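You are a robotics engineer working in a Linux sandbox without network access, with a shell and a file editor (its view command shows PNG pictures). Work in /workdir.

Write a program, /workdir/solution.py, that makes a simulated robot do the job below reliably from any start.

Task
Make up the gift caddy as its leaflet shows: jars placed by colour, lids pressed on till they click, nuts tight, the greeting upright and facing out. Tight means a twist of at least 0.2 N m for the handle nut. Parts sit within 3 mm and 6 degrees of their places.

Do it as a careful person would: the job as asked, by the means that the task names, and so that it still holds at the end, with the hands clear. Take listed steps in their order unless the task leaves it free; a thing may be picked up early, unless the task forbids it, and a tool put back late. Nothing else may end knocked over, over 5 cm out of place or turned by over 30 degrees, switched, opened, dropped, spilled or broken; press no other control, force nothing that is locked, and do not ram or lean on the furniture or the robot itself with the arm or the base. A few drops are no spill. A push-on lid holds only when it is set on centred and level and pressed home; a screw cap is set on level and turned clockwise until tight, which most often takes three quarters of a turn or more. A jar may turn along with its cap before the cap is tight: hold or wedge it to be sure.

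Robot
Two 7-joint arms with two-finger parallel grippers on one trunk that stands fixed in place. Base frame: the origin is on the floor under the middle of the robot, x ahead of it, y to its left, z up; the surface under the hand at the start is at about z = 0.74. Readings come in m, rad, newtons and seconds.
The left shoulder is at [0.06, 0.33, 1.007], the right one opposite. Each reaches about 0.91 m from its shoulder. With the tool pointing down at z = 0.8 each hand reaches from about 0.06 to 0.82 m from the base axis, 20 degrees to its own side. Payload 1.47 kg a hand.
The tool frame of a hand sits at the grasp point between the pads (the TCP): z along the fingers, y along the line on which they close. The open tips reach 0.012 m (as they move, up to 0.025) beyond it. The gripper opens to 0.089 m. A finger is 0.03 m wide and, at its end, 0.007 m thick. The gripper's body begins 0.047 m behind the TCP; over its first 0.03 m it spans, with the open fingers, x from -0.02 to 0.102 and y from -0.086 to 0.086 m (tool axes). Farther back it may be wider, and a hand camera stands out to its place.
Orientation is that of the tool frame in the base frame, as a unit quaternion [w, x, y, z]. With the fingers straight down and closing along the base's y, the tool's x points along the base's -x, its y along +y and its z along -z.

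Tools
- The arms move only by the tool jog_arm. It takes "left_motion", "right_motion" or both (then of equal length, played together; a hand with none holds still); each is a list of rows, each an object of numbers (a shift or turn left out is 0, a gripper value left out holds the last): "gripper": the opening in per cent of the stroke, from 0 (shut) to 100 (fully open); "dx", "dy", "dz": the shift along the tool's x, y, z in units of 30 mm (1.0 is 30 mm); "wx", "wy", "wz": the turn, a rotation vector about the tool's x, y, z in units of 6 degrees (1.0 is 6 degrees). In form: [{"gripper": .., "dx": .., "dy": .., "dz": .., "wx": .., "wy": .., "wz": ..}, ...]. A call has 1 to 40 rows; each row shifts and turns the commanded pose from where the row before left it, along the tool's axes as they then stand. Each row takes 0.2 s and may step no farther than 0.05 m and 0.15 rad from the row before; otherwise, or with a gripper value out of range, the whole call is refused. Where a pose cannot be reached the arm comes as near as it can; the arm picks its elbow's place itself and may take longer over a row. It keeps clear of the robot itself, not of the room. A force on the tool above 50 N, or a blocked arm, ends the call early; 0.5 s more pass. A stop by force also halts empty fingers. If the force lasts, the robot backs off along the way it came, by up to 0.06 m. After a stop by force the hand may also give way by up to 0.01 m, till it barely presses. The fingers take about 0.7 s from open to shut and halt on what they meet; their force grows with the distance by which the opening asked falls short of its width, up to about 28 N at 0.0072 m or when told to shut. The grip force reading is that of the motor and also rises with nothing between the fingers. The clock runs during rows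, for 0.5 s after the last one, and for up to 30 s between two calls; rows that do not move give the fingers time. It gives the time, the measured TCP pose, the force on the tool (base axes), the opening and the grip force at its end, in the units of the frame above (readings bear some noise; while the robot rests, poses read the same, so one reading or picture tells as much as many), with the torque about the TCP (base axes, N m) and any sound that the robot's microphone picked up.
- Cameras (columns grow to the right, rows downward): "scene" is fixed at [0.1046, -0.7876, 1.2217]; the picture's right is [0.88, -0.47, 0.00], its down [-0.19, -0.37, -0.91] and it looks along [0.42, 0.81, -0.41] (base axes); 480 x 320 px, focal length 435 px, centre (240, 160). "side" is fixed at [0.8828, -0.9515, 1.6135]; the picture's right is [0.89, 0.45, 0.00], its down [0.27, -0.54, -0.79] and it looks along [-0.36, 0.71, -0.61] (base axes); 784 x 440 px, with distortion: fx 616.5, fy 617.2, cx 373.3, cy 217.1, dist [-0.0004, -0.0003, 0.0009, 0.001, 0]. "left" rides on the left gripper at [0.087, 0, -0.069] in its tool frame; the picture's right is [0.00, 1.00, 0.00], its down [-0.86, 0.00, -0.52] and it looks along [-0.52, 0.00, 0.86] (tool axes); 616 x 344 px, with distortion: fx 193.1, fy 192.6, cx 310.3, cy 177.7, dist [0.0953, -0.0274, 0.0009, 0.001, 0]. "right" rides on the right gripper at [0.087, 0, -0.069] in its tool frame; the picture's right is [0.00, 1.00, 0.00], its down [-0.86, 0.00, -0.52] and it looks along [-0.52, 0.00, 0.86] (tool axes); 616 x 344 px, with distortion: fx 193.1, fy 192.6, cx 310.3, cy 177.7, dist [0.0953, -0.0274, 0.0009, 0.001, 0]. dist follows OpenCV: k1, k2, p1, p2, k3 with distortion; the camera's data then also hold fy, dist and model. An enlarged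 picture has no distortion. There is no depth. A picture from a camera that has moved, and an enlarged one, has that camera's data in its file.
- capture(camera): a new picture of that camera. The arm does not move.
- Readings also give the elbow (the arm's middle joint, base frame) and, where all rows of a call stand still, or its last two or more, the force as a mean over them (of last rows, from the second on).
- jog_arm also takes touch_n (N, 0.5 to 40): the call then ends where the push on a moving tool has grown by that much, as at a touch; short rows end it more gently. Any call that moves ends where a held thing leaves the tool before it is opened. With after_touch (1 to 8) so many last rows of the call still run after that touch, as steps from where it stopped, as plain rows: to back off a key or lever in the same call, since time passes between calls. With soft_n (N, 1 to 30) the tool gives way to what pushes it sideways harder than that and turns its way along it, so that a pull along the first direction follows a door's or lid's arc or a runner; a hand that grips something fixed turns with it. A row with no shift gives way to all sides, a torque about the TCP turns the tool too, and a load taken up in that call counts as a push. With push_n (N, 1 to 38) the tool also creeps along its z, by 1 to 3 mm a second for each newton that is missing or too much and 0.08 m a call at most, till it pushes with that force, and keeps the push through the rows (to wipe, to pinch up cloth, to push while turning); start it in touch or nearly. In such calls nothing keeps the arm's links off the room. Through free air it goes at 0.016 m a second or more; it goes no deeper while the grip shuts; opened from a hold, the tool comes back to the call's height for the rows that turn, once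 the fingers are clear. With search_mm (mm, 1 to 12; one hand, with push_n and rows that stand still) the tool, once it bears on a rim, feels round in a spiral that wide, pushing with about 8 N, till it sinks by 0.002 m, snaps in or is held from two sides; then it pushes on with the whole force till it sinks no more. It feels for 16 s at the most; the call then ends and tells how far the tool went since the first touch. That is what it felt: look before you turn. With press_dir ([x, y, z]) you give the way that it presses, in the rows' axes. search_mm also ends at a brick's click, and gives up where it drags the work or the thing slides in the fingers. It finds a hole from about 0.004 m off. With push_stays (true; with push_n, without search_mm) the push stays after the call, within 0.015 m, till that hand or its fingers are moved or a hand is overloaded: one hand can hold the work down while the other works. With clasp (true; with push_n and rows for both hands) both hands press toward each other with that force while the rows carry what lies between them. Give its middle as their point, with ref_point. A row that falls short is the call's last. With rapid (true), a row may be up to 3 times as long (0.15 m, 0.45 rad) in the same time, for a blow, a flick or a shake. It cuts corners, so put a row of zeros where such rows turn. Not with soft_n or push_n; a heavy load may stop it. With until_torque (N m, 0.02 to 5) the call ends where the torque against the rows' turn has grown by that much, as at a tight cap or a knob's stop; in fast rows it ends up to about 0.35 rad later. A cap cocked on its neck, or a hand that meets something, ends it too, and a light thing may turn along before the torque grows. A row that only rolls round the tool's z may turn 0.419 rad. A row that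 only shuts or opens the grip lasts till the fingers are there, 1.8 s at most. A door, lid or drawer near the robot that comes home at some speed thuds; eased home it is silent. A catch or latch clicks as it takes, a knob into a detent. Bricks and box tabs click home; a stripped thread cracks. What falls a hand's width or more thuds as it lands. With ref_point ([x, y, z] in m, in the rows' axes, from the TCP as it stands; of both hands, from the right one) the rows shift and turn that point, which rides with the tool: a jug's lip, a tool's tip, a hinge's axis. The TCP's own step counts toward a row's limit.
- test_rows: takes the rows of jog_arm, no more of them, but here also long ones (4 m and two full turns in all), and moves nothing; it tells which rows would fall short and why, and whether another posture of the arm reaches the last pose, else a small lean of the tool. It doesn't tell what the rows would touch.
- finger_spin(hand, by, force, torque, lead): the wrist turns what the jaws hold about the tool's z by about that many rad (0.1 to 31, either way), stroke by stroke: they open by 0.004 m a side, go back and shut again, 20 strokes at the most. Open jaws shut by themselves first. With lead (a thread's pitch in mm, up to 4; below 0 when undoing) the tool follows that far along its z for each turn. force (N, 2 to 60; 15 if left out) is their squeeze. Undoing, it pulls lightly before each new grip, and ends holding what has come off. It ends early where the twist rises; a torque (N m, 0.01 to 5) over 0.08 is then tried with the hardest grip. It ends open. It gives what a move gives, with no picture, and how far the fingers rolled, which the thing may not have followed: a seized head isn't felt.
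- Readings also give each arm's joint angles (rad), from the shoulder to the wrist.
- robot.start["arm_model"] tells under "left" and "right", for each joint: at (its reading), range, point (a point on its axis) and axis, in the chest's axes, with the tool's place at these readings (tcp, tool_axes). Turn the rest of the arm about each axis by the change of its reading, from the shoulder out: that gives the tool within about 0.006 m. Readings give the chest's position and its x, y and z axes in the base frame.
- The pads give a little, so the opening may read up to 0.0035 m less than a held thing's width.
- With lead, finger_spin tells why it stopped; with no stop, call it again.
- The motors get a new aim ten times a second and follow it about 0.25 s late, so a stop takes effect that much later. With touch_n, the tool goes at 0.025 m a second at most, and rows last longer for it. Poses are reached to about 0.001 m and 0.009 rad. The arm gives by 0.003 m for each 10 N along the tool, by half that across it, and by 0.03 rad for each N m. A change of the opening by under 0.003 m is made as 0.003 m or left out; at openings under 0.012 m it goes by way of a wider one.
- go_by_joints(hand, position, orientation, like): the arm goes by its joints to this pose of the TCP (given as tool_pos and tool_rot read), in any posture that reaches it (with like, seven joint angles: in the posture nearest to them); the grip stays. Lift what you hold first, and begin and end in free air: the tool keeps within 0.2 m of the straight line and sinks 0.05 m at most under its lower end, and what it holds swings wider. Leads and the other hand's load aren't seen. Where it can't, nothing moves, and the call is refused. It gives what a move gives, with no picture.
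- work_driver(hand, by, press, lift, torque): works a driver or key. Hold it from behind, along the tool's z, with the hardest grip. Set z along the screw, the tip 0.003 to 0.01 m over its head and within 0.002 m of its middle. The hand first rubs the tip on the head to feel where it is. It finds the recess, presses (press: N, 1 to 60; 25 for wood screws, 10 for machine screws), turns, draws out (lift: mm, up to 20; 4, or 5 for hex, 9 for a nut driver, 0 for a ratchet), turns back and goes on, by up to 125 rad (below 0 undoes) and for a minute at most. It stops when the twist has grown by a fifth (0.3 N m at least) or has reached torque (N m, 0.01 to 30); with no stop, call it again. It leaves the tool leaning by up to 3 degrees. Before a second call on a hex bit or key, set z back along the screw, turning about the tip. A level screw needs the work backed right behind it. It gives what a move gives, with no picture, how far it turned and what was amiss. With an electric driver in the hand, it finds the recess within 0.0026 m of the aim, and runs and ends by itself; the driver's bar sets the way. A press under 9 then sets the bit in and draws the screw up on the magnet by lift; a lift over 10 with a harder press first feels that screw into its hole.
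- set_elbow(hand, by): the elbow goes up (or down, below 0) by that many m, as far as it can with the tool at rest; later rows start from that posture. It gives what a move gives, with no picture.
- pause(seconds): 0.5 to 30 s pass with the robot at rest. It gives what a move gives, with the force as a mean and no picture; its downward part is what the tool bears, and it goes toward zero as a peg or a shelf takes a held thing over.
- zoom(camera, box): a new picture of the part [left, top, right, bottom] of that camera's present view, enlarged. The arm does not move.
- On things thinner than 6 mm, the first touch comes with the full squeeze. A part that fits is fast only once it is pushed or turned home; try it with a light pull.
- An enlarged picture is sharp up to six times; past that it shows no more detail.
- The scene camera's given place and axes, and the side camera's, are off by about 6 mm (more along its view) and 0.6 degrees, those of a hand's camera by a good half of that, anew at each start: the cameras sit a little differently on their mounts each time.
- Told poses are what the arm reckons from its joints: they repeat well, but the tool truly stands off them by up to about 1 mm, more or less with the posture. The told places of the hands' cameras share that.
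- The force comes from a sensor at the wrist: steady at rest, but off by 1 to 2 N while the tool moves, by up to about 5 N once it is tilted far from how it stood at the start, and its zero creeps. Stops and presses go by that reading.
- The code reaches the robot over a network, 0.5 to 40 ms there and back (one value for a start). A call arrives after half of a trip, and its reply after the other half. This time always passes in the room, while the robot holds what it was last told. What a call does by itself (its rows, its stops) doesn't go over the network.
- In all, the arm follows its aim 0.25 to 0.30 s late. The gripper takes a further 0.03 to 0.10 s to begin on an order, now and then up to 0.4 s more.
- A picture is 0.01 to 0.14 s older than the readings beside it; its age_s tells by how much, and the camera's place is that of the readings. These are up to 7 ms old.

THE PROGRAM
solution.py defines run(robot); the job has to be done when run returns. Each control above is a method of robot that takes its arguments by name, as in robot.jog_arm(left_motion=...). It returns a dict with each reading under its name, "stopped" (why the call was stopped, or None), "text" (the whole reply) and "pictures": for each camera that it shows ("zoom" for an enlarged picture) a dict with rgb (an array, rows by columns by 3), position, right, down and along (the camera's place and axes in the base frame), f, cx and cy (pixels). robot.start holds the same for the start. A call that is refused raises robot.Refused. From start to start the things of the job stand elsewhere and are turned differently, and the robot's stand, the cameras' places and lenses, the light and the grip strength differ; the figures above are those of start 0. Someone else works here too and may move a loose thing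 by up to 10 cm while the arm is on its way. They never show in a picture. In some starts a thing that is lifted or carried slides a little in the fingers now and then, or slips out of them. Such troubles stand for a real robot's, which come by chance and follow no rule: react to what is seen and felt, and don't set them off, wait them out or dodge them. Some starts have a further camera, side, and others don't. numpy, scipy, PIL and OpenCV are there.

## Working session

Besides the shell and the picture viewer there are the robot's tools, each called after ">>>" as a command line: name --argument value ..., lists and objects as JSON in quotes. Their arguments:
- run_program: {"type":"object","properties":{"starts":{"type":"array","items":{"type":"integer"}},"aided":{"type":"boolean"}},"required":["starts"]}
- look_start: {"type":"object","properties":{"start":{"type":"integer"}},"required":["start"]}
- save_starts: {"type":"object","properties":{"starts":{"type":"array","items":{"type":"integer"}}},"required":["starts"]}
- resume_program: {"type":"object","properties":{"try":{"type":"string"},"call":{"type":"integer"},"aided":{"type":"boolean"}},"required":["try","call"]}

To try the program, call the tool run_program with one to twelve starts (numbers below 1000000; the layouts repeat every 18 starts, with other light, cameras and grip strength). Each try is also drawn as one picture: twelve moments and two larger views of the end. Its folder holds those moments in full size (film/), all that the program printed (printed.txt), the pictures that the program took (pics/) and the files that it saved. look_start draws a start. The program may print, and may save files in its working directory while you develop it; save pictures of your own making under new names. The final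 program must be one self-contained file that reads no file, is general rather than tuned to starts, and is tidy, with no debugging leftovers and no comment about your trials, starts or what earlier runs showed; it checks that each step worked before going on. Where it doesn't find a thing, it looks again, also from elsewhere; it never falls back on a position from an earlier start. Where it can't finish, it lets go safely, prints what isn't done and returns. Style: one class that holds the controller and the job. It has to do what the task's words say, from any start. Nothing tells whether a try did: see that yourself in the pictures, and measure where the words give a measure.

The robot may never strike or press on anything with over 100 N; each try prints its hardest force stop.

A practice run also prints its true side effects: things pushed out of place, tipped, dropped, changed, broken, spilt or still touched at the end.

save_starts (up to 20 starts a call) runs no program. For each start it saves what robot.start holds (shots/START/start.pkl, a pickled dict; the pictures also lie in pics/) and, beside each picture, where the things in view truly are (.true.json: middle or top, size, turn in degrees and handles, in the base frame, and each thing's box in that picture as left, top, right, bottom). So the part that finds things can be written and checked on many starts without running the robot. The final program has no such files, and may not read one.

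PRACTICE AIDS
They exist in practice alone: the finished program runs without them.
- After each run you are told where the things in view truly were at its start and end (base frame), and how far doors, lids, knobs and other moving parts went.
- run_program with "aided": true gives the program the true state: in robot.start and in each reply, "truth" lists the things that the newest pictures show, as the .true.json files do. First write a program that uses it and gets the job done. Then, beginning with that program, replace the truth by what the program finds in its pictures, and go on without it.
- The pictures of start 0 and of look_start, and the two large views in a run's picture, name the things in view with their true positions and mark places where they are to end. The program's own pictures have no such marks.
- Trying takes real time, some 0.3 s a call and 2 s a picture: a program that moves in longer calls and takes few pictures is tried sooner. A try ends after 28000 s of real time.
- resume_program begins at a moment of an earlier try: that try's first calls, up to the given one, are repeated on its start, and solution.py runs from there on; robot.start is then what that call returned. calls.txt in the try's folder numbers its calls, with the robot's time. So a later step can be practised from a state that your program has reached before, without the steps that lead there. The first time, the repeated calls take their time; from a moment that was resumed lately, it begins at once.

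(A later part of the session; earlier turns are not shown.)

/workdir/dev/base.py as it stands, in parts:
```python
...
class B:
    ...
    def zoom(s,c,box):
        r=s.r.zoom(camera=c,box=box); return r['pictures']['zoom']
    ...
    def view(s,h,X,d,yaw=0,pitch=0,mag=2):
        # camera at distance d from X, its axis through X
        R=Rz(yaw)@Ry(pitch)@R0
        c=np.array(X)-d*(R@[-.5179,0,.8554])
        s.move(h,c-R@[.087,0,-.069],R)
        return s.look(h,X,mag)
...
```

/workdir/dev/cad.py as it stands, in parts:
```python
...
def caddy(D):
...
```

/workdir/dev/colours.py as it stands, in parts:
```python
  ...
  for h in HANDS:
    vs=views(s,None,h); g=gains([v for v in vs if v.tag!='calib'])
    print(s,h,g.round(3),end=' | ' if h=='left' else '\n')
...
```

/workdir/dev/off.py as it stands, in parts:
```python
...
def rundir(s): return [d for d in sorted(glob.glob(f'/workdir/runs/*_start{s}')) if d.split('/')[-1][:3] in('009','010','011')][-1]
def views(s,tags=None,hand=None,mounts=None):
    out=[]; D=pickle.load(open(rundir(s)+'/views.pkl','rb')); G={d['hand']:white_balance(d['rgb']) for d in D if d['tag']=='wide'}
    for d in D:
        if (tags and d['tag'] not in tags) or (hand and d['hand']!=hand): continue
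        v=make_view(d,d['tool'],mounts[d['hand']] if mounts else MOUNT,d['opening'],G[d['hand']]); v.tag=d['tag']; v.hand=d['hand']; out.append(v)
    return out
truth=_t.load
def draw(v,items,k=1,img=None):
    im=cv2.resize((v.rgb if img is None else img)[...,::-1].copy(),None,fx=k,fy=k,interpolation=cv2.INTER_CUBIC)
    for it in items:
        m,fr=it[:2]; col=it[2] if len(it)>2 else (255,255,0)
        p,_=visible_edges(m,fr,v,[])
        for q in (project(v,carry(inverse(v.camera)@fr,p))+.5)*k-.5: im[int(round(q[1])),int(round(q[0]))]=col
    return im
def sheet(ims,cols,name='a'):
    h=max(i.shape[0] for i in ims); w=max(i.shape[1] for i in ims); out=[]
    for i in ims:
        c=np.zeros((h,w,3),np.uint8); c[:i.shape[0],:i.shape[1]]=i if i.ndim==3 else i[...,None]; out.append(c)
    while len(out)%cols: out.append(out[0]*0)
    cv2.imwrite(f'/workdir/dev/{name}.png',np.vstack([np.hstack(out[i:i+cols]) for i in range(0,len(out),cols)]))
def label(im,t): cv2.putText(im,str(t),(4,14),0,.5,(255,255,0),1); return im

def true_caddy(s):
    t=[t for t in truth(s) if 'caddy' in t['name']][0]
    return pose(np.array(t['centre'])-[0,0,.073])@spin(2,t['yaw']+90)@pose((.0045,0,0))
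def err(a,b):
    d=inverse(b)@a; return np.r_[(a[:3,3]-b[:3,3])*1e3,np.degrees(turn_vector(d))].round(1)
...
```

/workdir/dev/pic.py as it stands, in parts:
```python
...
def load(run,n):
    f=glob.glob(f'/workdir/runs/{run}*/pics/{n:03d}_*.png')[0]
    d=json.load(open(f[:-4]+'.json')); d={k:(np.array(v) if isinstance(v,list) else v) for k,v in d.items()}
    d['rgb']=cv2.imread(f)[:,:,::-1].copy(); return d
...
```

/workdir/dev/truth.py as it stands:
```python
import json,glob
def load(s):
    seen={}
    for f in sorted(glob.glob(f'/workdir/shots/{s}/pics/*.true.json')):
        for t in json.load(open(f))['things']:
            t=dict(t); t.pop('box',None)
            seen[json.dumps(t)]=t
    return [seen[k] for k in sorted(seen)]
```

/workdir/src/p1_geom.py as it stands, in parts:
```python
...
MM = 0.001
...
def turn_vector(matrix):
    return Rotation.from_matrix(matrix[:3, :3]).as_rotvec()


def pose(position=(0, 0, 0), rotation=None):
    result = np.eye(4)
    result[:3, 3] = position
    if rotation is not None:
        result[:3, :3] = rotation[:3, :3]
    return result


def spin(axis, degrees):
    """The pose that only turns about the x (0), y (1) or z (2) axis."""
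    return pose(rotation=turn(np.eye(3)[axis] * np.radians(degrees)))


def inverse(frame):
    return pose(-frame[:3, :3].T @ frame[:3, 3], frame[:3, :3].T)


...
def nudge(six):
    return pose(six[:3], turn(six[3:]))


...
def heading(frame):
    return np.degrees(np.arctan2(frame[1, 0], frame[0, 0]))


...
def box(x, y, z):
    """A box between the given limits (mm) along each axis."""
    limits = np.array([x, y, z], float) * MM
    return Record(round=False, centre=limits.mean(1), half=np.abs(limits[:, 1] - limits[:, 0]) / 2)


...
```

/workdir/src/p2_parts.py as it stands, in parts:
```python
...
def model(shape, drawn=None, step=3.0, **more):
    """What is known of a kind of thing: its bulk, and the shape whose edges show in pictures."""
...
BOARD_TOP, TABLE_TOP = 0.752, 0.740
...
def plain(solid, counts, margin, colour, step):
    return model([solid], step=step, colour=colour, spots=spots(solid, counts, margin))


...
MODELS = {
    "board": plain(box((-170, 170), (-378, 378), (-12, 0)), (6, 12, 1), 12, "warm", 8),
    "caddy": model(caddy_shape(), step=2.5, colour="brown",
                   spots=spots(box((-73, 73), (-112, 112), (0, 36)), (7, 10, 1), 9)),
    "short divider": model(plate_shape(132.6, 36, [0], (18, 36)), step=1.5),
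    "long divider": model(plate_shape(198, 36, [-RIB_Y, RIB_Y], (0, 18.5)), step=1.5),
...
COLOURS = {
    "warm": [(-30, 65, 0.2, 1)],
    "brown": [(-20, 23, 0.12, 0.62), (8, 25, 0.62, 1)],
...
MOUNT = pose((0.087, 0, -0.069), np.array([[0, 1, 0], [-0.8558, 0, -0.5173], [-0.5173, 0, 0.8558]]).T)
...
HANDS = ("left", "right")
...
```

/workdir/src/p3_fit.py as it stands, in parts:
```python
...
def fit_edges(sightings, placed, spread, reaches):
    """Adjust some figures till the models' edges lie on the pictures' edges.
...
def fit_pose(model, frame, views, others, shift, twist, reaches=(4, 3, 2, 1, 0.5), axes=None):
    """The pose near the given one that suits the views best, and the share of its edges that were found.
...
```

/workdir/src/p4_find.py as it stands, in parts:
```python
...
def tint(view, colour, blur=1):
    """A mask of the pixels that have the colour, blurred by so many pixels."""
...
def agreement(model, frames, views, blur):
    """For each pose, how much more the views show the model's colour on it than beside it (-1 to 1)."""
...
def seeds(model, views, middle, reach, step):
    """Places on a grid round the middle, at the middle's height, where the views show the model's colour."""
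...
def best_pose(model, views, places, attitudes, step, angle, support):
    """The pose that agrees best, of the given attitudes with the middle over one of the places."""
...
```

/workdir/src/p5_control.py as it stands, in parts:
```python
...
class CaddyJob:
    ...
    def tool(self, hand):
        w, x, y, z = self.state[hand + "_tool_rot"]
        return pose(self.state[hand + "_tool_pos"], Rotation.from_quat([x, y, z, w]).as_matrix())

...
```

```bash
cd /workdir; sed -i 's/(6, 12, 1), 12, "warm", 8)/(9, 20, 1), 10, "tan", 8)/; s/"warm": \[(-30, 65, 0.2, 1)\]/"tan": [(22, 46, 0.2, 0.68)]/' src/p2_parts.py; cat >> src/p3_fit.py <<'E'
def fit_mount(views, caddy, others):
    """How the camera truly sits on the hand, from its views of the caddy. Also the caddy's pose and the share found."""
    def solved(figures):
        return MOUNT @ nudge(figures[:6]), caddy @ nudge(figures[6:])

    def placed(figures):
        mount, frame = solved(figures)
        return [(view.tool @ mount, frame) for view in views]

    spread = np.r_[np.full(3, 4 * MM), np.full(3, 0.012), 8 * MM, 8 * MM, 0.5 * MM, 0.002, 0.002, 0.03]
    figures, found = fit_edges([(view, MODELS["caddy"], others) for view in views], placed, spread,
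                               (7, 6, 5, 4, 3, 2, 1, 0.5, 0.3))
    return *solved(figures), float(np.min(np.nan_to_num(found)))


E
cd dev; cat > t.py <<'E'
from off import *
M={}
for s in range(18):
    vs=views(s,['wide']); T=truth(s)
    m=MODELS['board']; flat=lambda p:BOARD_TOP
    b,sc=best_pose(m,vs,seeds(m,vs,np.array([.55,.05,.752]),.3,.014),[spin(2,a) for a in range(-15,16,5)],.012,3,flat)
    b,f=fit_pose(m,b,vs,[],(10,10,1),(.01,.01,2),(8,6,4,2,2))
    O=np.array([t for t in T if t['name']=='long divider'][0]['centre'])+[-.127,.26,0]; O[2]=.752
    m=MODELS['caddy']
    c,sc2=best_pose(m,vs,seeds(m,vs,b[:3,3]+[0,0,.02],.35,.012),[spin(2,a) for a in range(0,180,10)],.01,5,flat)
    c,_=fit_pose(m,c,vs,[],(10,10,.01),(.01,.01,3),(6,4,3,2,2))
    print(s,'board',err(b,pose(O))[[0,1,5]]); M[s]={}
    for h in HANDS:
        t0=time.time(); cv=views(s,['calib'],h)
        r=[fit_mount(cv,c@spin(2,a),[]) for a in (0,180)]
        mo,c2,f=max(r,key=lambda x:x[2]); M[s][h]=mo; M[s][h+'caddy']=c2
        d=inverse(MOUNT)@mo
        print('  ',h[0],(np.r_[d[:3,3],turn_vector(d)]*1e3).round(1),err(c2,true_caddy(s)),[round(x[2],2) for x in r],round(time.time()-t0,1))
    M[s]['board']=b
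pickle.dump(M,open('mounts.pkl','wb'))
E
python3 t.py
```

```text
0 board [   4.9 -124.7   -0.2]
   l [-3.8  3.6 -2.2 -4.8  0.4 -2.1] [ 0.5  0.2 -0.1  0.1 -0.  -0.2] [0.85, 0.82] 0.8
   r [ 3.3 -2.3 -0.5 -6.  -1.4 10.2] [ 0.9  0.8 -1.2 -0.1 -0.1 -0.1] [0.83, 0.8] 0.8
1 board [   1.7 -133.2    0.4]
   l [-1.9 -1.  -1.1  2.2 -3.3  7.4] [ 0.4 -0.4 -0.5 -0.  -0.   0.1] [0.91, 0.88] 0.8
   r [-2.1  0.6 -2.3 -2.  -0.1  0.8] [ 0.5  0.5 -0.7 -0.  -0.   0.1] [0.88, 0.84] 0.8
2 board [   0.4 -117.6   -0. ]
   l [-2.   1.4 -5.7 -2.7  1.3  2.7] [-0.   0.5 -1.   0.1  0.1 -0.5] [0.83, 0.81] 0.8
   r [ -0.4  -1.8  -1.3  -1.3   1.8 -14.5] [ 0.6  0.2  0.3 -0.1  0.1  0.8] [0.84, 0.82] 0.8
3 board [ -1.2 -92.2  -0.3]
   l [ 0.4 -0.4 -1.6  4.5 -8.7  5.4] [ 0.8 -0.  -1.   0.1 -0.  -0.5] [0.85, 0.81] 0.8
   r [  2.3  -4.2   3.8  -3.1   2.3 -10.3] [0.4 0.1 0.5 0.1 0.  0.2] [0.87, 0.86] 0.9
4 board [   8.5 -134.8    0. ]
   l [ 1.7  2.6 -4.5  1.7 -3.5 -0.4] [ 1.2 -0.  -0.1  0.1 -0.2  0.3] [0.85, 0.83] 0.9
   r [ 1.5  3.2 -1.3 -6.2  0.4 -8.1] [ 0.8 -0.5 -0.9 -0.1 -0.1  0.2] [0.83, 0.8] 0.9
5 board [   7.6 -131.7    0.2]
   l [ 1.2  2.3 -0.2 -4.7  4.8 -9.8] [ 0.1 -1.1 -0.9 -0.3  0.1  0.7] [0.7, 0.66] 0.9
   r [-0.3 -0.3 -4.2 -0.2 -6.5 -2.9] [-0.5 -0.2  0.4 -0.1  0.   0.1] [0.75, 0.73] 0.9
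6 board [   3.1 -227.4    0. ]
   l [-0.8  0.6  1.4  0.1 -1.8 -0.2] [ 0.8  0.7 -0.5 -0.   0.1  0.1] [0.86, 0.84] 0.9
   r [ 2.1 -1.  -7.9 -2.1 -2.8  2.4] [ 0.8 -0.2 -1.   0.1  0.1  0. ] [0.85, 0.82] 0.9
7 board [   1.4 -126.3   -0.4]
   l [ 4.9  0.1  4.2 -1.4  3.8 -1.7] [ 0.3 -0.4 -0.1  0.   0.1 -0. ] [0.86, 0.84] 0.9
   r [ 2.2 -1.2 -2.4 -4.5  1.2  1.2] [-0.3  0.  -0.7 -0.1  0.1 -0.1] [0.88, 0.85] 0.9
8 board [   1.4 -136.5    0.4]
   l [ 1.6 -3.4 -4.4 -1.3 -5.1  3.5] [-0.5  0.6  0.8 -0.1  0.1  0.2] [0.71, 0.68] 0.9
   r [  4.   -0.6   1.5  -1.   -9.5 -11.9] [ 0.8  0.3 -0.4  0.   0.1  1.5] [0.59, 0.57] 0.9
9 board [  3.3 -76.6  -0.3]
   l [-3.5 -0.8 -3.1  0.1 -6.1  0.4] [  -0.8    0.1   -0.    -0.3   -0.1 -179.7] [0.77, 0.79] 0.9
   r [ -2.4   1.3  -3.4  -6.9   5.9 -11.7] [ 1.  -0.9 -0.3 -0.1  0.1  0.6] [0.85, 0.83] 0.9
10 board [   1.2 -131.4    0. ]
   l [ 1.1 -0.7 -0.6 -3.1  0.4 10.7] [-1.1  0.3 -1.   0.2  0.1 -0.7] [0.83, 0.8] 0.9
   r [-0.5 -0.6  4.4  4.1  3.5 -1.7] [ 0.7  1.3 -0.7  0.2 -0.   0.3] [0.87, 0.84] 0.9
11 board [   6.  -154.2    0.6]
   l [ 0.1 -0.4 -3.8 -7.2 -4.6 -0.2] [ 0.6  0.5 -0.9  0.   0.   0.2] [0.83, 0.79] 0.9
   r [ -2.8  -1.4  -7.2   2.6   0.3 -13.6] [ 0.6 -0.1 -2.1 -0.1  0.   0.9] [0.83, 0.8] 0.9
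12 board [5.4 6.6 0.3]
   l [-1.5  2.1  3.8 -6.7  3.6 -4.9] [ 0.5  0.7 -0.2 -0.   0.2  0.4] [0.83, 0.82] 0.9
   r [ 1.6  0.7 -2.8 -0.5  5.2  1.2] [ 0.7  0.6 -1.   0.1  0.1  0.1] [0.84, 0.82] 0.9
13 board [  -2.9 -134.1   -0.5]
   l [ -1.8  -3.5  -7.7  -6.1   1.7 -17.2] [-0.2  0.4 -0.2 -0.1  0.   1.1] [0.8, 0.77] 0.9
   r [ 0.9 -1.5 -0.6  2.5 -6.7  4.1] [ 0.3 -0.7  0.9  0.1  0.1 -0.9] [0.82, 0.8] 0.9
14 board [   2.8 -127.     0.1]
   l [ 1.  -0.   7.  -0.6 -3.3 -6.6] [ 0.2  0.3 -1.7 -0.1  0.1  0.7] [0.86, 0.83] 0.9
   r [  3.1  -1.4   1.4  -4.6  -0.3 -16.9] [ 0.1 -0.9  1.1 -0.1  0.1  1.1] [0.8, 0.77] 0.9
15 board [   3.4 -132.9    0.6]
   l [ 0.1 -1.6  5.2  3.9  3.4  4.4] [0.3 0.5 0.9 0.1 0.1 0.1] [0.83, 0.81] 1.0
   r [ 1.5  3.4  1.   1.2 -0.8 -1. ] [ 0.6  0.4 -0.3 -0.   0.1  0.2] [0.8, 0.78] 1.0
16 board [ 1.4 47.9  0.8]
   l [-1.5 -0.2 -3.9 -8.7 -4.9 -6.5] [-0.7  0.3 -0.3  0.2  0.1  0.2] [0.61, 0.64] 1.0
   r [2.8 0.6 3.8 3.7 0.2 4.9] [ 0.5  0.7 -1.  -0.  -0.1 -0.4] [0.84, 0.87] 1.0
17 board [  -0.7 -128.2    0.1]
   l [ 1.3  0.3 -1.1  5.1 -7.3 -3.2] [ 0.1 -0.5 -0.8  0.1 -0.  -0.4] [0.81, 0.75] 0.9
   r [ 2.1 -3.5  2.7 -0.7 -2.5 -1.3] [ 0.2  1.3 -2.8 -0.1  0.  -0.1] [0.64, 0.61] 0.8
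```

```bash
cd /workdir; sed -i 's/(9, 20, 1), 10, "tan", 8)/(9, 20, 1), 10, "warm", 8)/; s/"tan": \[(22, 46, 0.2, 0.68)\]/"warm": [(-30, 65, 0.2, 1)]/' src/p2_parts.py; python3 - <<'E'
s=open('/workdir/src/p2_parts.py').read()
s=s.replace('''    "short divider": model(''','''    "holder": plain(box((-81, -73), (-40, 40), (7, 10)), (2, 12, 1), 0.0, "brass", 3),
    "short divider": model(''')
open('/workdir/src/p2_parts.py','w').write(s)
s=open('/workdir/dev/t.py').read()
s=s.replace("views(s,['calib'],h)","views(s,None,h)").replace("r=[fit_mount(cv,c@spin(2,a),[]) for a in (0,180)]","r=[fit_mount(cv,c@spin(2,a),[]) for a in (0,180)]; br=[agreement(MODELS['holder'],[x[1]],views(s,None,h,{h:x[0]}),.001)[0].round(2) for x in r]").replace("key=lambda x:x[2]); M","key=lambda x:-abs(err(x[1],true_caddy(s))[5])); M").replace(",round(time.time()-t0,1))",",*br)").replace("    print(s,'board',err(b,pose(O))[[0,1,5]]); M[s]={}","    print(s,'board',err(b,pose(O))[[0,1,5]],end=''); M[s]={}")
open('/workdir/dev/t.py','w').write(s)
E
cd dev; python3 t.py; cp t.py calib.py
```

```text
0 board [ 5.6  2.7 -0.2]   l [-3.5  3.6 -2.4 -4.8 -0.6 -4.8] [ 0.5  0.2 -0.   0.2 -0.1 -0. ] [0.87, 0.83] 0.13 0.0
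   r [ 2.3 -2.5 -0.5 -6.7  2.2  7.9] [ 0.8  0.8 -1.1 -0.2 -0.1  0.1] [0.81, 0.78] 0.22 0.0
1 board [ 1.1 -3.4  0.3]   l [-1.9 -0.1 -1.   5.2 -3.9 13.1] [ 0.5 -0.5 -0.6  0.1 -0.1 -0.2] [0.89, 0.86] 0.34 0.0
   r [-1.8  0.8 -2.3 -1.3 -0.8  1.6] [ 0.6  0.4 -0.6 -0.1 -0.   0.1] [0.87, 0.84] 0.36 0.0
2 board [ 0.  -2.1  0. ]   l [-1.8  2.1 -5.9 -0.4  1.5 -7.4] [-0.   0.5 -0.7  0.1  0.1  0.1] [0.84, 0.8] 0.15 0.0
   r [ 0.7 -1.2 -1.1  0.6 -3.2 -0.1] [ 0.6  0.3  0.2  0.1  0.1 -0. ] [0.83, 0.8] 0.31 0.0
3 board [-0.2 -3.9 -0.3]   l [-0.1 -0.3 -1.8  4.8 -6.4 -2.2] [ 0.8 -0.  -0.8  0.1 -0.  -0. ] [0.85, 0.82] 0.2 0.0
   r [ 3.2 -3.9  3.9 -2.2 -0.8 -6.2] [ 0.4  0.1  0.4  0.   0.  -0. ] [0.88, 0.85] 0.34 0.0
4 board [ 8.3 -0.8  0. ]   l [ 1.5  1.9 -4.6 -0.7 -3.3  4. ] [ 1.1 -0.1 -0.1  0.1 -0.1  0. ] [0.86, 0.83] 0.14 0.0
   r [ 2.2  3.5 -1.3 -5.2 -2.1 -5.7] [ 0.8 -0.5 -1.1 -0.2 -0.1  0.1] [0.82, 0.8] 0.25 0.0
5 board [ 6.8 -2.6  0.2]   l [ 4.2  2.1 -0.7 -6.  -6.5  1.5] [-0.1 -1.1 -0.  -0.   0.1  0. ] [0.54, 0.54] 0.2 0.0
   r [-0.5 -0.4 -4.2 -0.6 -6.1 -1.1] [-0.5 -0.2  0.4 -0.   0.1  0. ] [0.76, 0.73] 0.25 0.0
6 board [3.  1.6 0.1]   l [-0.6  1.5  1.5  2.7 -2.6  0.3] [ 0.9  0.7 -0.5  0.1 -0.1  0.1] [0.86, 0.83] 0.17 0.0
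   r [ 3.  -0.2 -7.9  0.6 -5.9  2.8] [ 0.8 -0.2 -1.1 -0.   0.  -0. ] [0.84, 0.82] 0.38 0.0
7 board [ 3.3  2.6 -0.1]   l [ 5.1  1.2  4.4  2.2  2.8 -2.5] [ 0.3 -0.4 -0.2  0.1 -0.   0. ] [0.86, 0.84] 0.24 0.0
   r [ 2.3 -1.1 -2.4 -4.2  1.2 -2.7] [-0.3  0.  -0.7 -0.1  0.1  0.1] [0.86, 0.81] 0.3 0.0
8 board [-0.5 34.3  0.4]   l [ 0.6 -4.4 -1.3 -4.5 -0.8  6.3] [-0.4 -0.6 -1.1  0.   0.2 -0. ] [0.52, 0.48] 0.2 0.0
   r [  5.7  -0.6   1.   -1.6 -18.    8.3] [ 0.8 -0.  -0.4  0.1  0.1  0.3] [0.65, 0.6] 0.32 0.0
9 board [ 1.6 -5.3  0.1]   l [ -2.5  -0.5  -3.1   1.4 -10.4   4.9] [-0.7  0.  -0.1  0.2  0.1  0. ] [0.65, 0.62] 0.09 0.0
   r [-1.2  1.7 -3.5 -5.4  1.  -0.5] [ 1.  -0.9 -0.4 -0.1  0.1 -0.1] [0.86, 0.85] 0.37 0.0
10 board [1.1 0.5 0. ]   l [ 0.5 -0.4 -0.7 -1.9  3.5 -1.5] [-1.1  0.3 -1.   0.2  0.1 -0. ] [0.76, 0.75] 0.18 0.0
   r [-0.6 -0.4  4.5  4.8  3.6  0.7] [ 0.7  1.3 -0.7  0.1 -0.1  0.1] [0.84, 0.77] 0.32 0.0
11 board [ 4.6 -0.7  0.5]   l [ 0.5 -0.1 -3.9 -6.4 -6.2  2.4] [ 0.6  0.5 -0.8  0.1  0.   0.1] [0.81, 0.79] 0.25 0.0
   r [-2.1 -1.3 -7.1  3.2 -3.3 -0.3] [ 0.7 -0.2 -2.3 -0.1  0.   0.1] [0.83, 0.79] 0.35 0.0
12 board [5.4 6.7 0.3]   l [-1.4  2.9  3.8 -3.8  2.6  0.5] [ 0.5  0.7 -0.2  0.1  0.1  0.1] [0.84, 0.79] 0.4 0.0
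   r [ 0.9  1.  -3.   0.4  7.5  2.6] [ 0.6  0.6 -0.7  0.   0.1  0. ] [0.84, 0.81] 0.5 0.0
13 board [-2.1 -3.7 -0.6]   l [-1.1 -3.1 -7.4 -4.3 -3.3  1.4] [-0.1  0.3 -0.5  0.1  0.   0. ] [0.72, 0.67] 0.28 0.0
   r [-0.  -0.8 -0.6  4.8 -2.1 -8.3] [ 0.4 -0.7  1.   0.   0.  -0.1] [0.81, 0.79] 0.39 0.0
14 board [ 2.  -2.6  0.2]   l [ 0.9 -0.2  6.9 -1.2 -3.6  0.4] [ 0.2  0.3 -1.7  0.1  0.1  0.3] [0.85, 0.83] 0.12 0.0
   r [ 4.4 -1.1  1.3 -3.6 -6.1 -2.5] [ 0.1 -0.9  1.  -0.   0.1  0.2] [0.79, 0.77] 0.29 0.0
15 board [0.8 0.8 0.3]   l [ 0.2 -1.3  5.3  4.8  3.1  4.6] [0.3 0.5 0.8 0.2 0.1 0.1] [0.83, 0.8] 0.07 0.0
   r [ 1.7  3.5  1.   1.7 -1.6  1.2] [ 0.6  0.4 -0.3 -0.   0.1  0. ] [0.8, 0.78] 0.32 0.0
16 board [1.9 0.8 0.7]   l [-0.3  0.1 -4.  -7.7 -9.8  1.1] [-0.7  0.3 -0.1  0.3  0.1 -0.3] [0.61, 0.65] 0.0 0.23
   r [ 3.7  0.3  3.7  2.6 -2.7  4.1] [ 0.6  0.8 -1.   0.  -0.1 -0.3] [0.58, 0.63] 0.0 0.14
17 board [-1.   0.4  0.1]   l [ 0.7  0.5 -1.   5.6 -5.7 -2.8] [ 0.1 -0.5 -0.9  0.1 -0.  -0.4] [0.81, 0.74] 0.09 0.0
   r [ 2.  -3.   2.6  0.7 -2.   0.3] [ 0.2  1.4 -2.7  0.  -0.  -0.2] [0.66, 0.64] 0.42 0.0
```

```bash
cd /workdir/dev; cat > t.py <<'E'
from off import *
M=pickle.load(open('mounts.pkl','rb')); ims=[]
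for s,h in ((8,'left'),(16,'right'),(5,'left')):
    for v in views(s,['calib','wide'],h,M[s])[:3]:
        c=M[s][h+'caddy']; f=fit_pose(MODELS['caddy'],c,[v],[],(1e-3,)*3,(1e-3,)*3,(.3,))[1]
        ims.append(label(draw(v,[(MODELS['caddy'],c),(MODELS['board'],M[s]['board'])]),f'{s} {f:.2f} g{v.grain:.4f}'))
sheet(ims,3)
E
python3 t.py
```

```text
(no output)
```

View /workdir/dev/a.png

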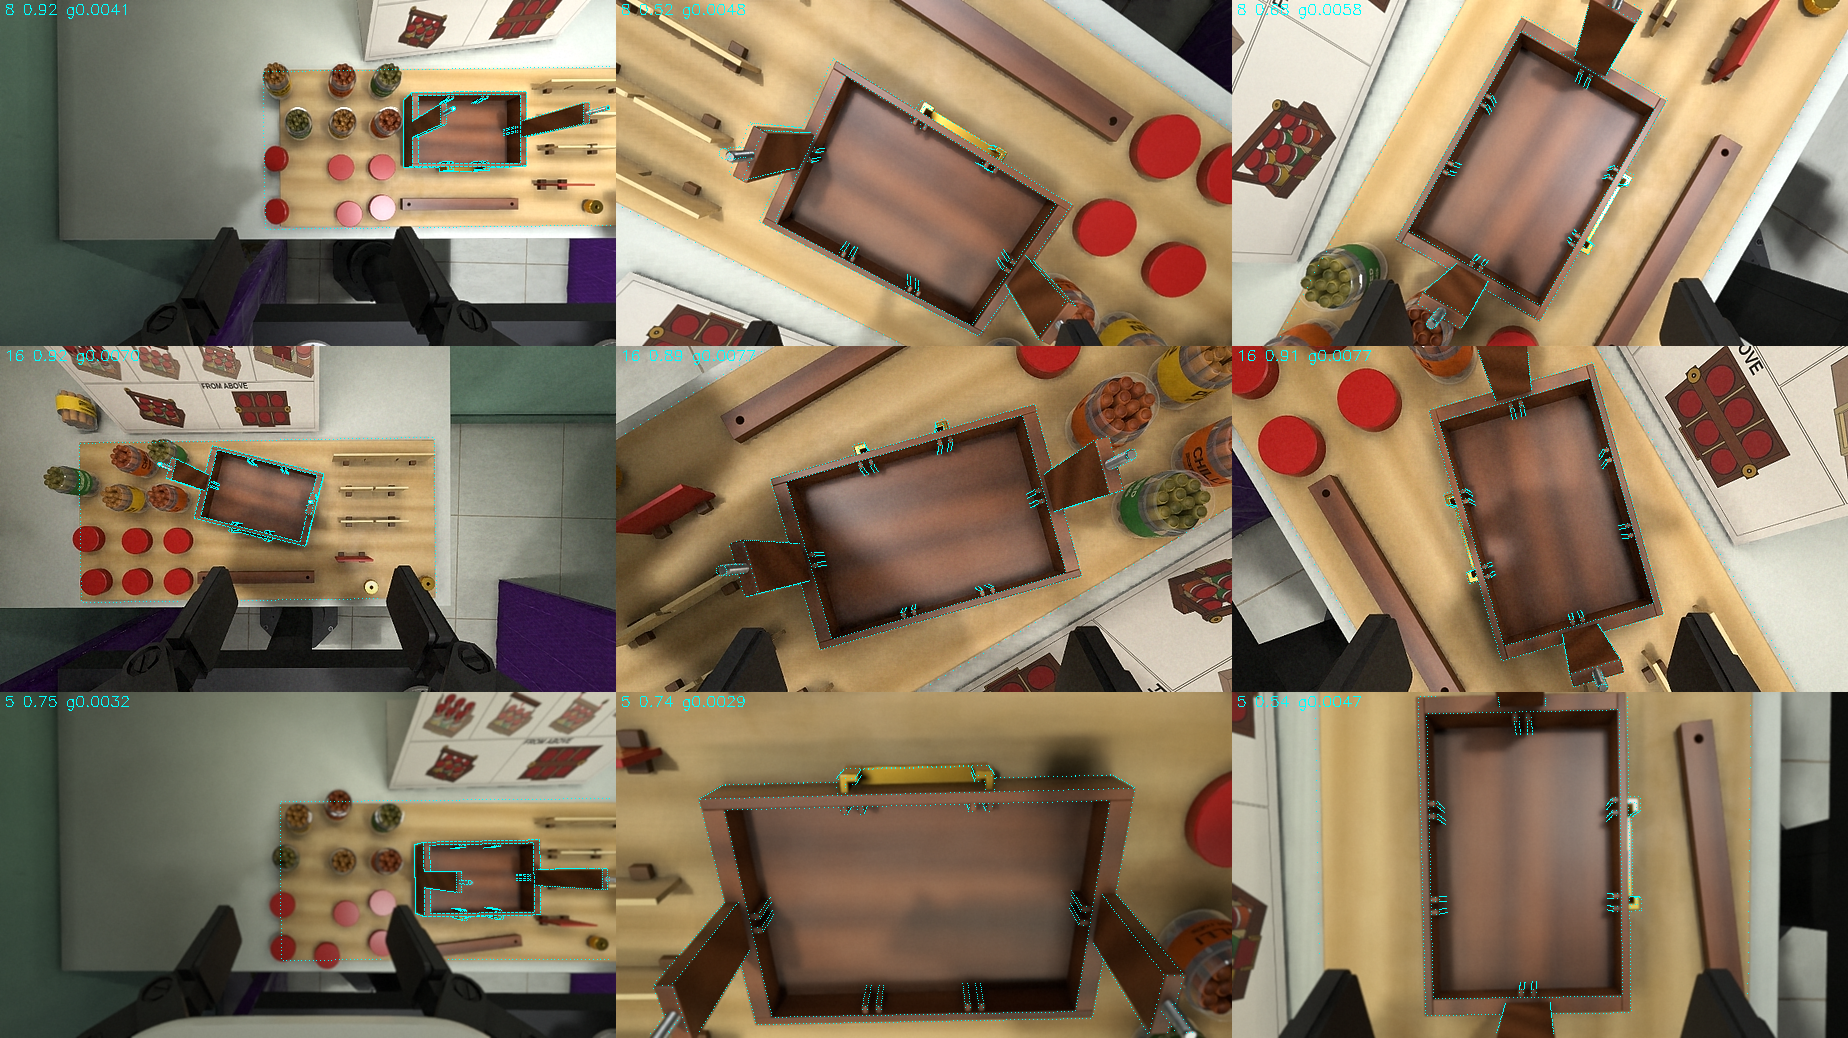

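```bash
cd /workdir/dev; cat > t.py <<'E'
from off import *
M=pickle.load(open('mounts.pkl','rb')); ims=[]
for s in (8,5,16,17,13,9,1):
    js=sorted(glob.glob(rundir(s)+'/pics/*zoom.json')); calls=open(rundir(s)+'/calls.txt').read().split('\n')
    for v,j in zip(views(s,None,None,M[s]),js):
        if v.tag!='calib': continue
        c=M[s][v.hand+'caddy']; c2,f=fit_pose(MODELS['caddy'],c,[v],[],(3,3,.01),(1e-3,1e-3,1),(2,1,1,.5,.3))
        J=json.load(open(j)); n=int(j.split('/')[-1][:3])
        d=np.array(J['position'])-(v.tool@MOUNT)[:3,3]
        print(s,v.hand[0],err(c2,c)[[0,1,5]],round(f,2),'cam-tool',(d*1e3).round(1),J.get('age_s'),[l for l in calls if l.split()[:1] and l.split()[0].strip('.:')==str(n-1)][0][:40])
E
python3 t.py; head -5 ../runs/010_start8/calls.txt | cut -c1-200
```

```text
8 r [ 0.2  0.1 -0.1] 0.86 cam-tool [ 1.4 -0.6  1.3] 0.099 14 24.3 s zoom
8 r [-0.5 -0.1 -0. ] 0.74 cam-tool [ 0.8 -0.7  1.6] 0.115 16 27.1 s zoom
8 r [-0.   0.7  0. ] 0.85 cam-tool [ 0.5 -0.3  1.3] 0.11 19 34.7 s jog_arm
8 r [-0.1 -0.6 -0.4] 0.85 cam-tool [1.1 0.1 1.3] 0.125 21 37.5 s jog_arm
8 l [-0.   2.5  0. ] 0.94 cam-tool [-0.2 -0.5 -1.4] 0.123 34 56.1 s zoom
1 3.6 s go_by_joints
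2 7.0 s go_by_joints
3 10.0 s jog_arm
4 11.5 s go_by_joints
5 11.5 s zoomTraceback (most recent call last):
  File "/workdir/dev/t.py", line 10, in <module>
    print(s,v.hand[0],err(c2,c)[[0,1,5]],round(f,2),'cam-tool',(d*1e3).round(1),J.get('age_s'),[l for l in calls if l.split()[:1] and l.split()[0].strip('.:')==str(n-1)][0][:40])
                                                                                               ~~~~~~~~~~~~~~~~~~~~~~~~~~~~~~~~~~~~~~~~~~~~~~~~~~~~~~~~~~~~~~~~~~~~~~~~~~^^^
IndexError: list index out of range
```

```bash
cd /workdir/dev; cat > t.py <<'E'
from off import *
M=pickle.load(open('mounts.pkl','rb')); ims=[]
for s in (8,5,16,17,13):
    js=sorted(glob.glob(rundir(s)+'/pics/*zoom.json')); calls=[l.split() for l in open(rundir(s)+'/calls.txt')]
    before=[calls[i-1][3] for i,c in enumerate(calls) if c[3]=='zoom']
    for v,j,b in zip(views(s,None,None,M[s]),js,before):
        if v.tag!='calib': continue
        c=M[s][v.hand+'caddy']; c2,f=fit_pose(MODELS['caddy'],c,[v],[],(3,3,.01),(1e-3,1e-3,1),(2,1,1,.5,.3))
        J=json.load(open(j))
        d=np.array(J['position'])-(v.tool@MOUNT)[:3,3]
        print(s,v.hand[0],err(c2,c)[[0,1,5]],round(f,2),'cam-tool',(d*1e3).round(1),J.get('age_s'),b[:3],round(heading(v.tool)))
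E
python3 t.py
```

```text
8 r [ 0.2  0.1 -0.1] 0.86 cam-tool [ 1.4 -0.6  1.3] 0.099 jog 150
8 r [-0.5 -0.1 -0. ] 0.74 cam-tool [ 0.8 -0.7  1.6] 0.115 jog 60
8 r [-0.   0.7  0. ] 0.85 cam-tool [ 0.5 -0.3  1.3] 0.11 jog 0
8 r [-0.1 -0.6 -0.4] 0.85 cam-tool [1.1 0.1 1.3] 0.125 jog -90
8 l [-0.   2.5  0. ] 0.94 cam-tool [-0.2 -0.5 -1.4] 0.123 jog -150
8 l [ 0.1  1.4 -0. ] 0.91 cam-tool [-0.7 -0.6 -1. ] 0.115 jog -60
8 l [-0. -0. -0.] 0.87 cam-tool [-1.2 -1.3 -0.5] 0.124 jog 0
8 l [ 0. -0. -0.] 0.88 cam-tool [-0.5 -1.2 -0.7] 0.129 jog 90
5 r [0. 0. 0.] 0.89 cam-tool [0.1 1.2 1.6] 0.063 go_ 180
5 r [-0.2  0.   0.1] 0.9 cam-tool [0.3 0.7 1.3] 0.084 go_ 90
5 r [-0. -0. -0.] 0.86 cam-tool [-0.2  1.1  1.4] 0.079 go_ 0
5 r [ 0.  -0.9  0.1] 0.9 cam-tool [0.1 1.7 1.6] 0.073 jog -90
5 l [-0.2  0.1  0.1] 0.74 cam-tool [ 1.4 -1.1 -0.3] 0.075 jog 180
5 l [ 1.  -0.1  0.3] 0.86 cam-tool [ 1.2  0.2 -0.6] 0.068 jog -90
5 l [0.  0.2 0. ] 0.82 cam-tool [ 0.3 -0.4 -0.9] 0.093 go_ 0
5 l [ 0.2 -0.3 -0.3] 0.77 cam-tool [ 1.  -1.  -0.4] 0.094 jog 90
16 r [ 0.1  0.1 -0. ] 0.88 cam-tool [ 0.9 -1.6  1.6] 0.103 jog 150
16 r [-0.2 -0.2  0.1] 0.91 cam-tool [ 0.2 -1.8  2.1] 0.088 go_ 60
16 r [ 0.  0. -0.] 0.87 cam-tool [-0.1 -1.4  1.7] 0.098 jog 0
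16 r [-0.1 -0.2  0. ] 0.91 cam-tool [ 0.5 -1.   1.4] 0.1 jog -90
16 l [-0.6 -2.1 -0.1] 0.86 cam-tool [-0.5  0.5 -1. ] 0.098 jog -150
16 l [0.2 0.  0. ] 0.91 cam-tool [-1.3  0.6 -0.8] 0.092 jog -60
16 l [-0.   0.1  0. ] 0.86 cam-tool [-1.4  0.1 -0.6] 0.096 go_ 0
16 l [ 0.1  0.  -0.1] 0.89 cam-tool [-1.4  0.1 -0.6] 0.108 jog 90
17 r [0. 0. 0.] 0.9 cam-tool [-1.2  0.3  1.6] 0.046 go_ 150
17 r [ 0.1 -0.2 -0. ] 0.91 cam-tool [-1.6 -0.1  1.2] 0.038 jog 60
17 r [-0.1  0.7  0. ] 0.77 cam-tool [-1.6 -0.1  1.1] 0.037 go_ 0
17 r [-0.1 -0.2  0. ] 0.87 cam-tool [-0.8  0.2  1.4] 0.029 jog -90
17 l [ 0.  -0.1  0. ] 0.87 cam-tool [0.5 1.2 0. ] 0.031 go_ -150
17 l [-0.1 -0.1  0. ] 0.81 cam-tool [ 0.1  1.3 -0.4] 0.024 jog -60
17 l [-0.2  0.2  0. ] 0.84 cam-tool [-0.   0.7 -0.2] 0.05 jog 0
17 l [0.1 0.  0. ] 0.81 cam-tool [ 0.5  0.7 -0.1] 0.042 go_ 90
13 r [-0.1  0.  -0. ] 0.87 cam-tool [-0.5  0.4  1. ] 0.038 jog 150
13 r [-0.   0.1  0.1] 0.92 cam-tool [-0.8  0.4  0.9] 0.022 jog 60
13 r [ 0.  -0.3 -0. ] 0.83 cam-tool [-1.   0.8  1.1] 0.021 jog 0
13 r [0.3 0.4 0.1] 0.85 cam-tool [-0.6  0.9  1.3] 0.029 jog -90
13 l [-0.1 -0.1  0.1] 0.9 cam-tool [1.  0.5 0.1] 0.021 jog -150
13 l [ 0.2  0.1 -0.1] 0.93 cam-tool [ 0.5  0.6 -0.4] 0.029 jog -60
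13 l [0.  0.8 0. ] 0.89 cam-tool [ 0.7  0.3 -0.4] 0.038 jog 0
13 l [ 0.4 -0.1 -0.2] 0.87 cam-tool [ 0.5 -0.2 -0.4] 0.046 jog 90
```

```bash
cd /workdir/dev; cat > t.py <<'E'
from off import *
s=8; vs=views(s,['wide']); m=MODELS['board']
O=np.array([t for t in truth(s) if t['name']=='long divider'][0]['centre'])+[-.127,.26,0]; O[2]=.752
for blur in (.007,.002):
  for v in ([vs[0]],[vs[1]],vs): print(agreement(m,[pose(O+[0,y,0]) for y in np.arange(-.03,.051,.01)],v,blur).round(3))
sheet([x for v in vs for x in (draw(v,[(m,pose(O))]),(tint(v,'warm')*255*(.4+.6*v.free)).astype(np.uint8))],2)
E
python3 t.py
```

```text
[0.741 0.762 0.772 0.748 0.702 0.707 0.734 0.746 0.747]
[0.754 0.762 0.786 0.81  0.823 0.839 0.853 0.853 0.843]
[0.765 0.78  0.795 0.79  0.765 0.777 0.8   0.807 0.804]
[0.766 0.804 0.793 0.778 0.687 0.738 0.772 0.785 0.781]
[0.776 0.78  0.797 0.816 0.843 0.863 0.877 0.87  0.878]
[0.79  0.812 0.813 0.811 0.765 0.805 0.833 0.838 0.839]
```

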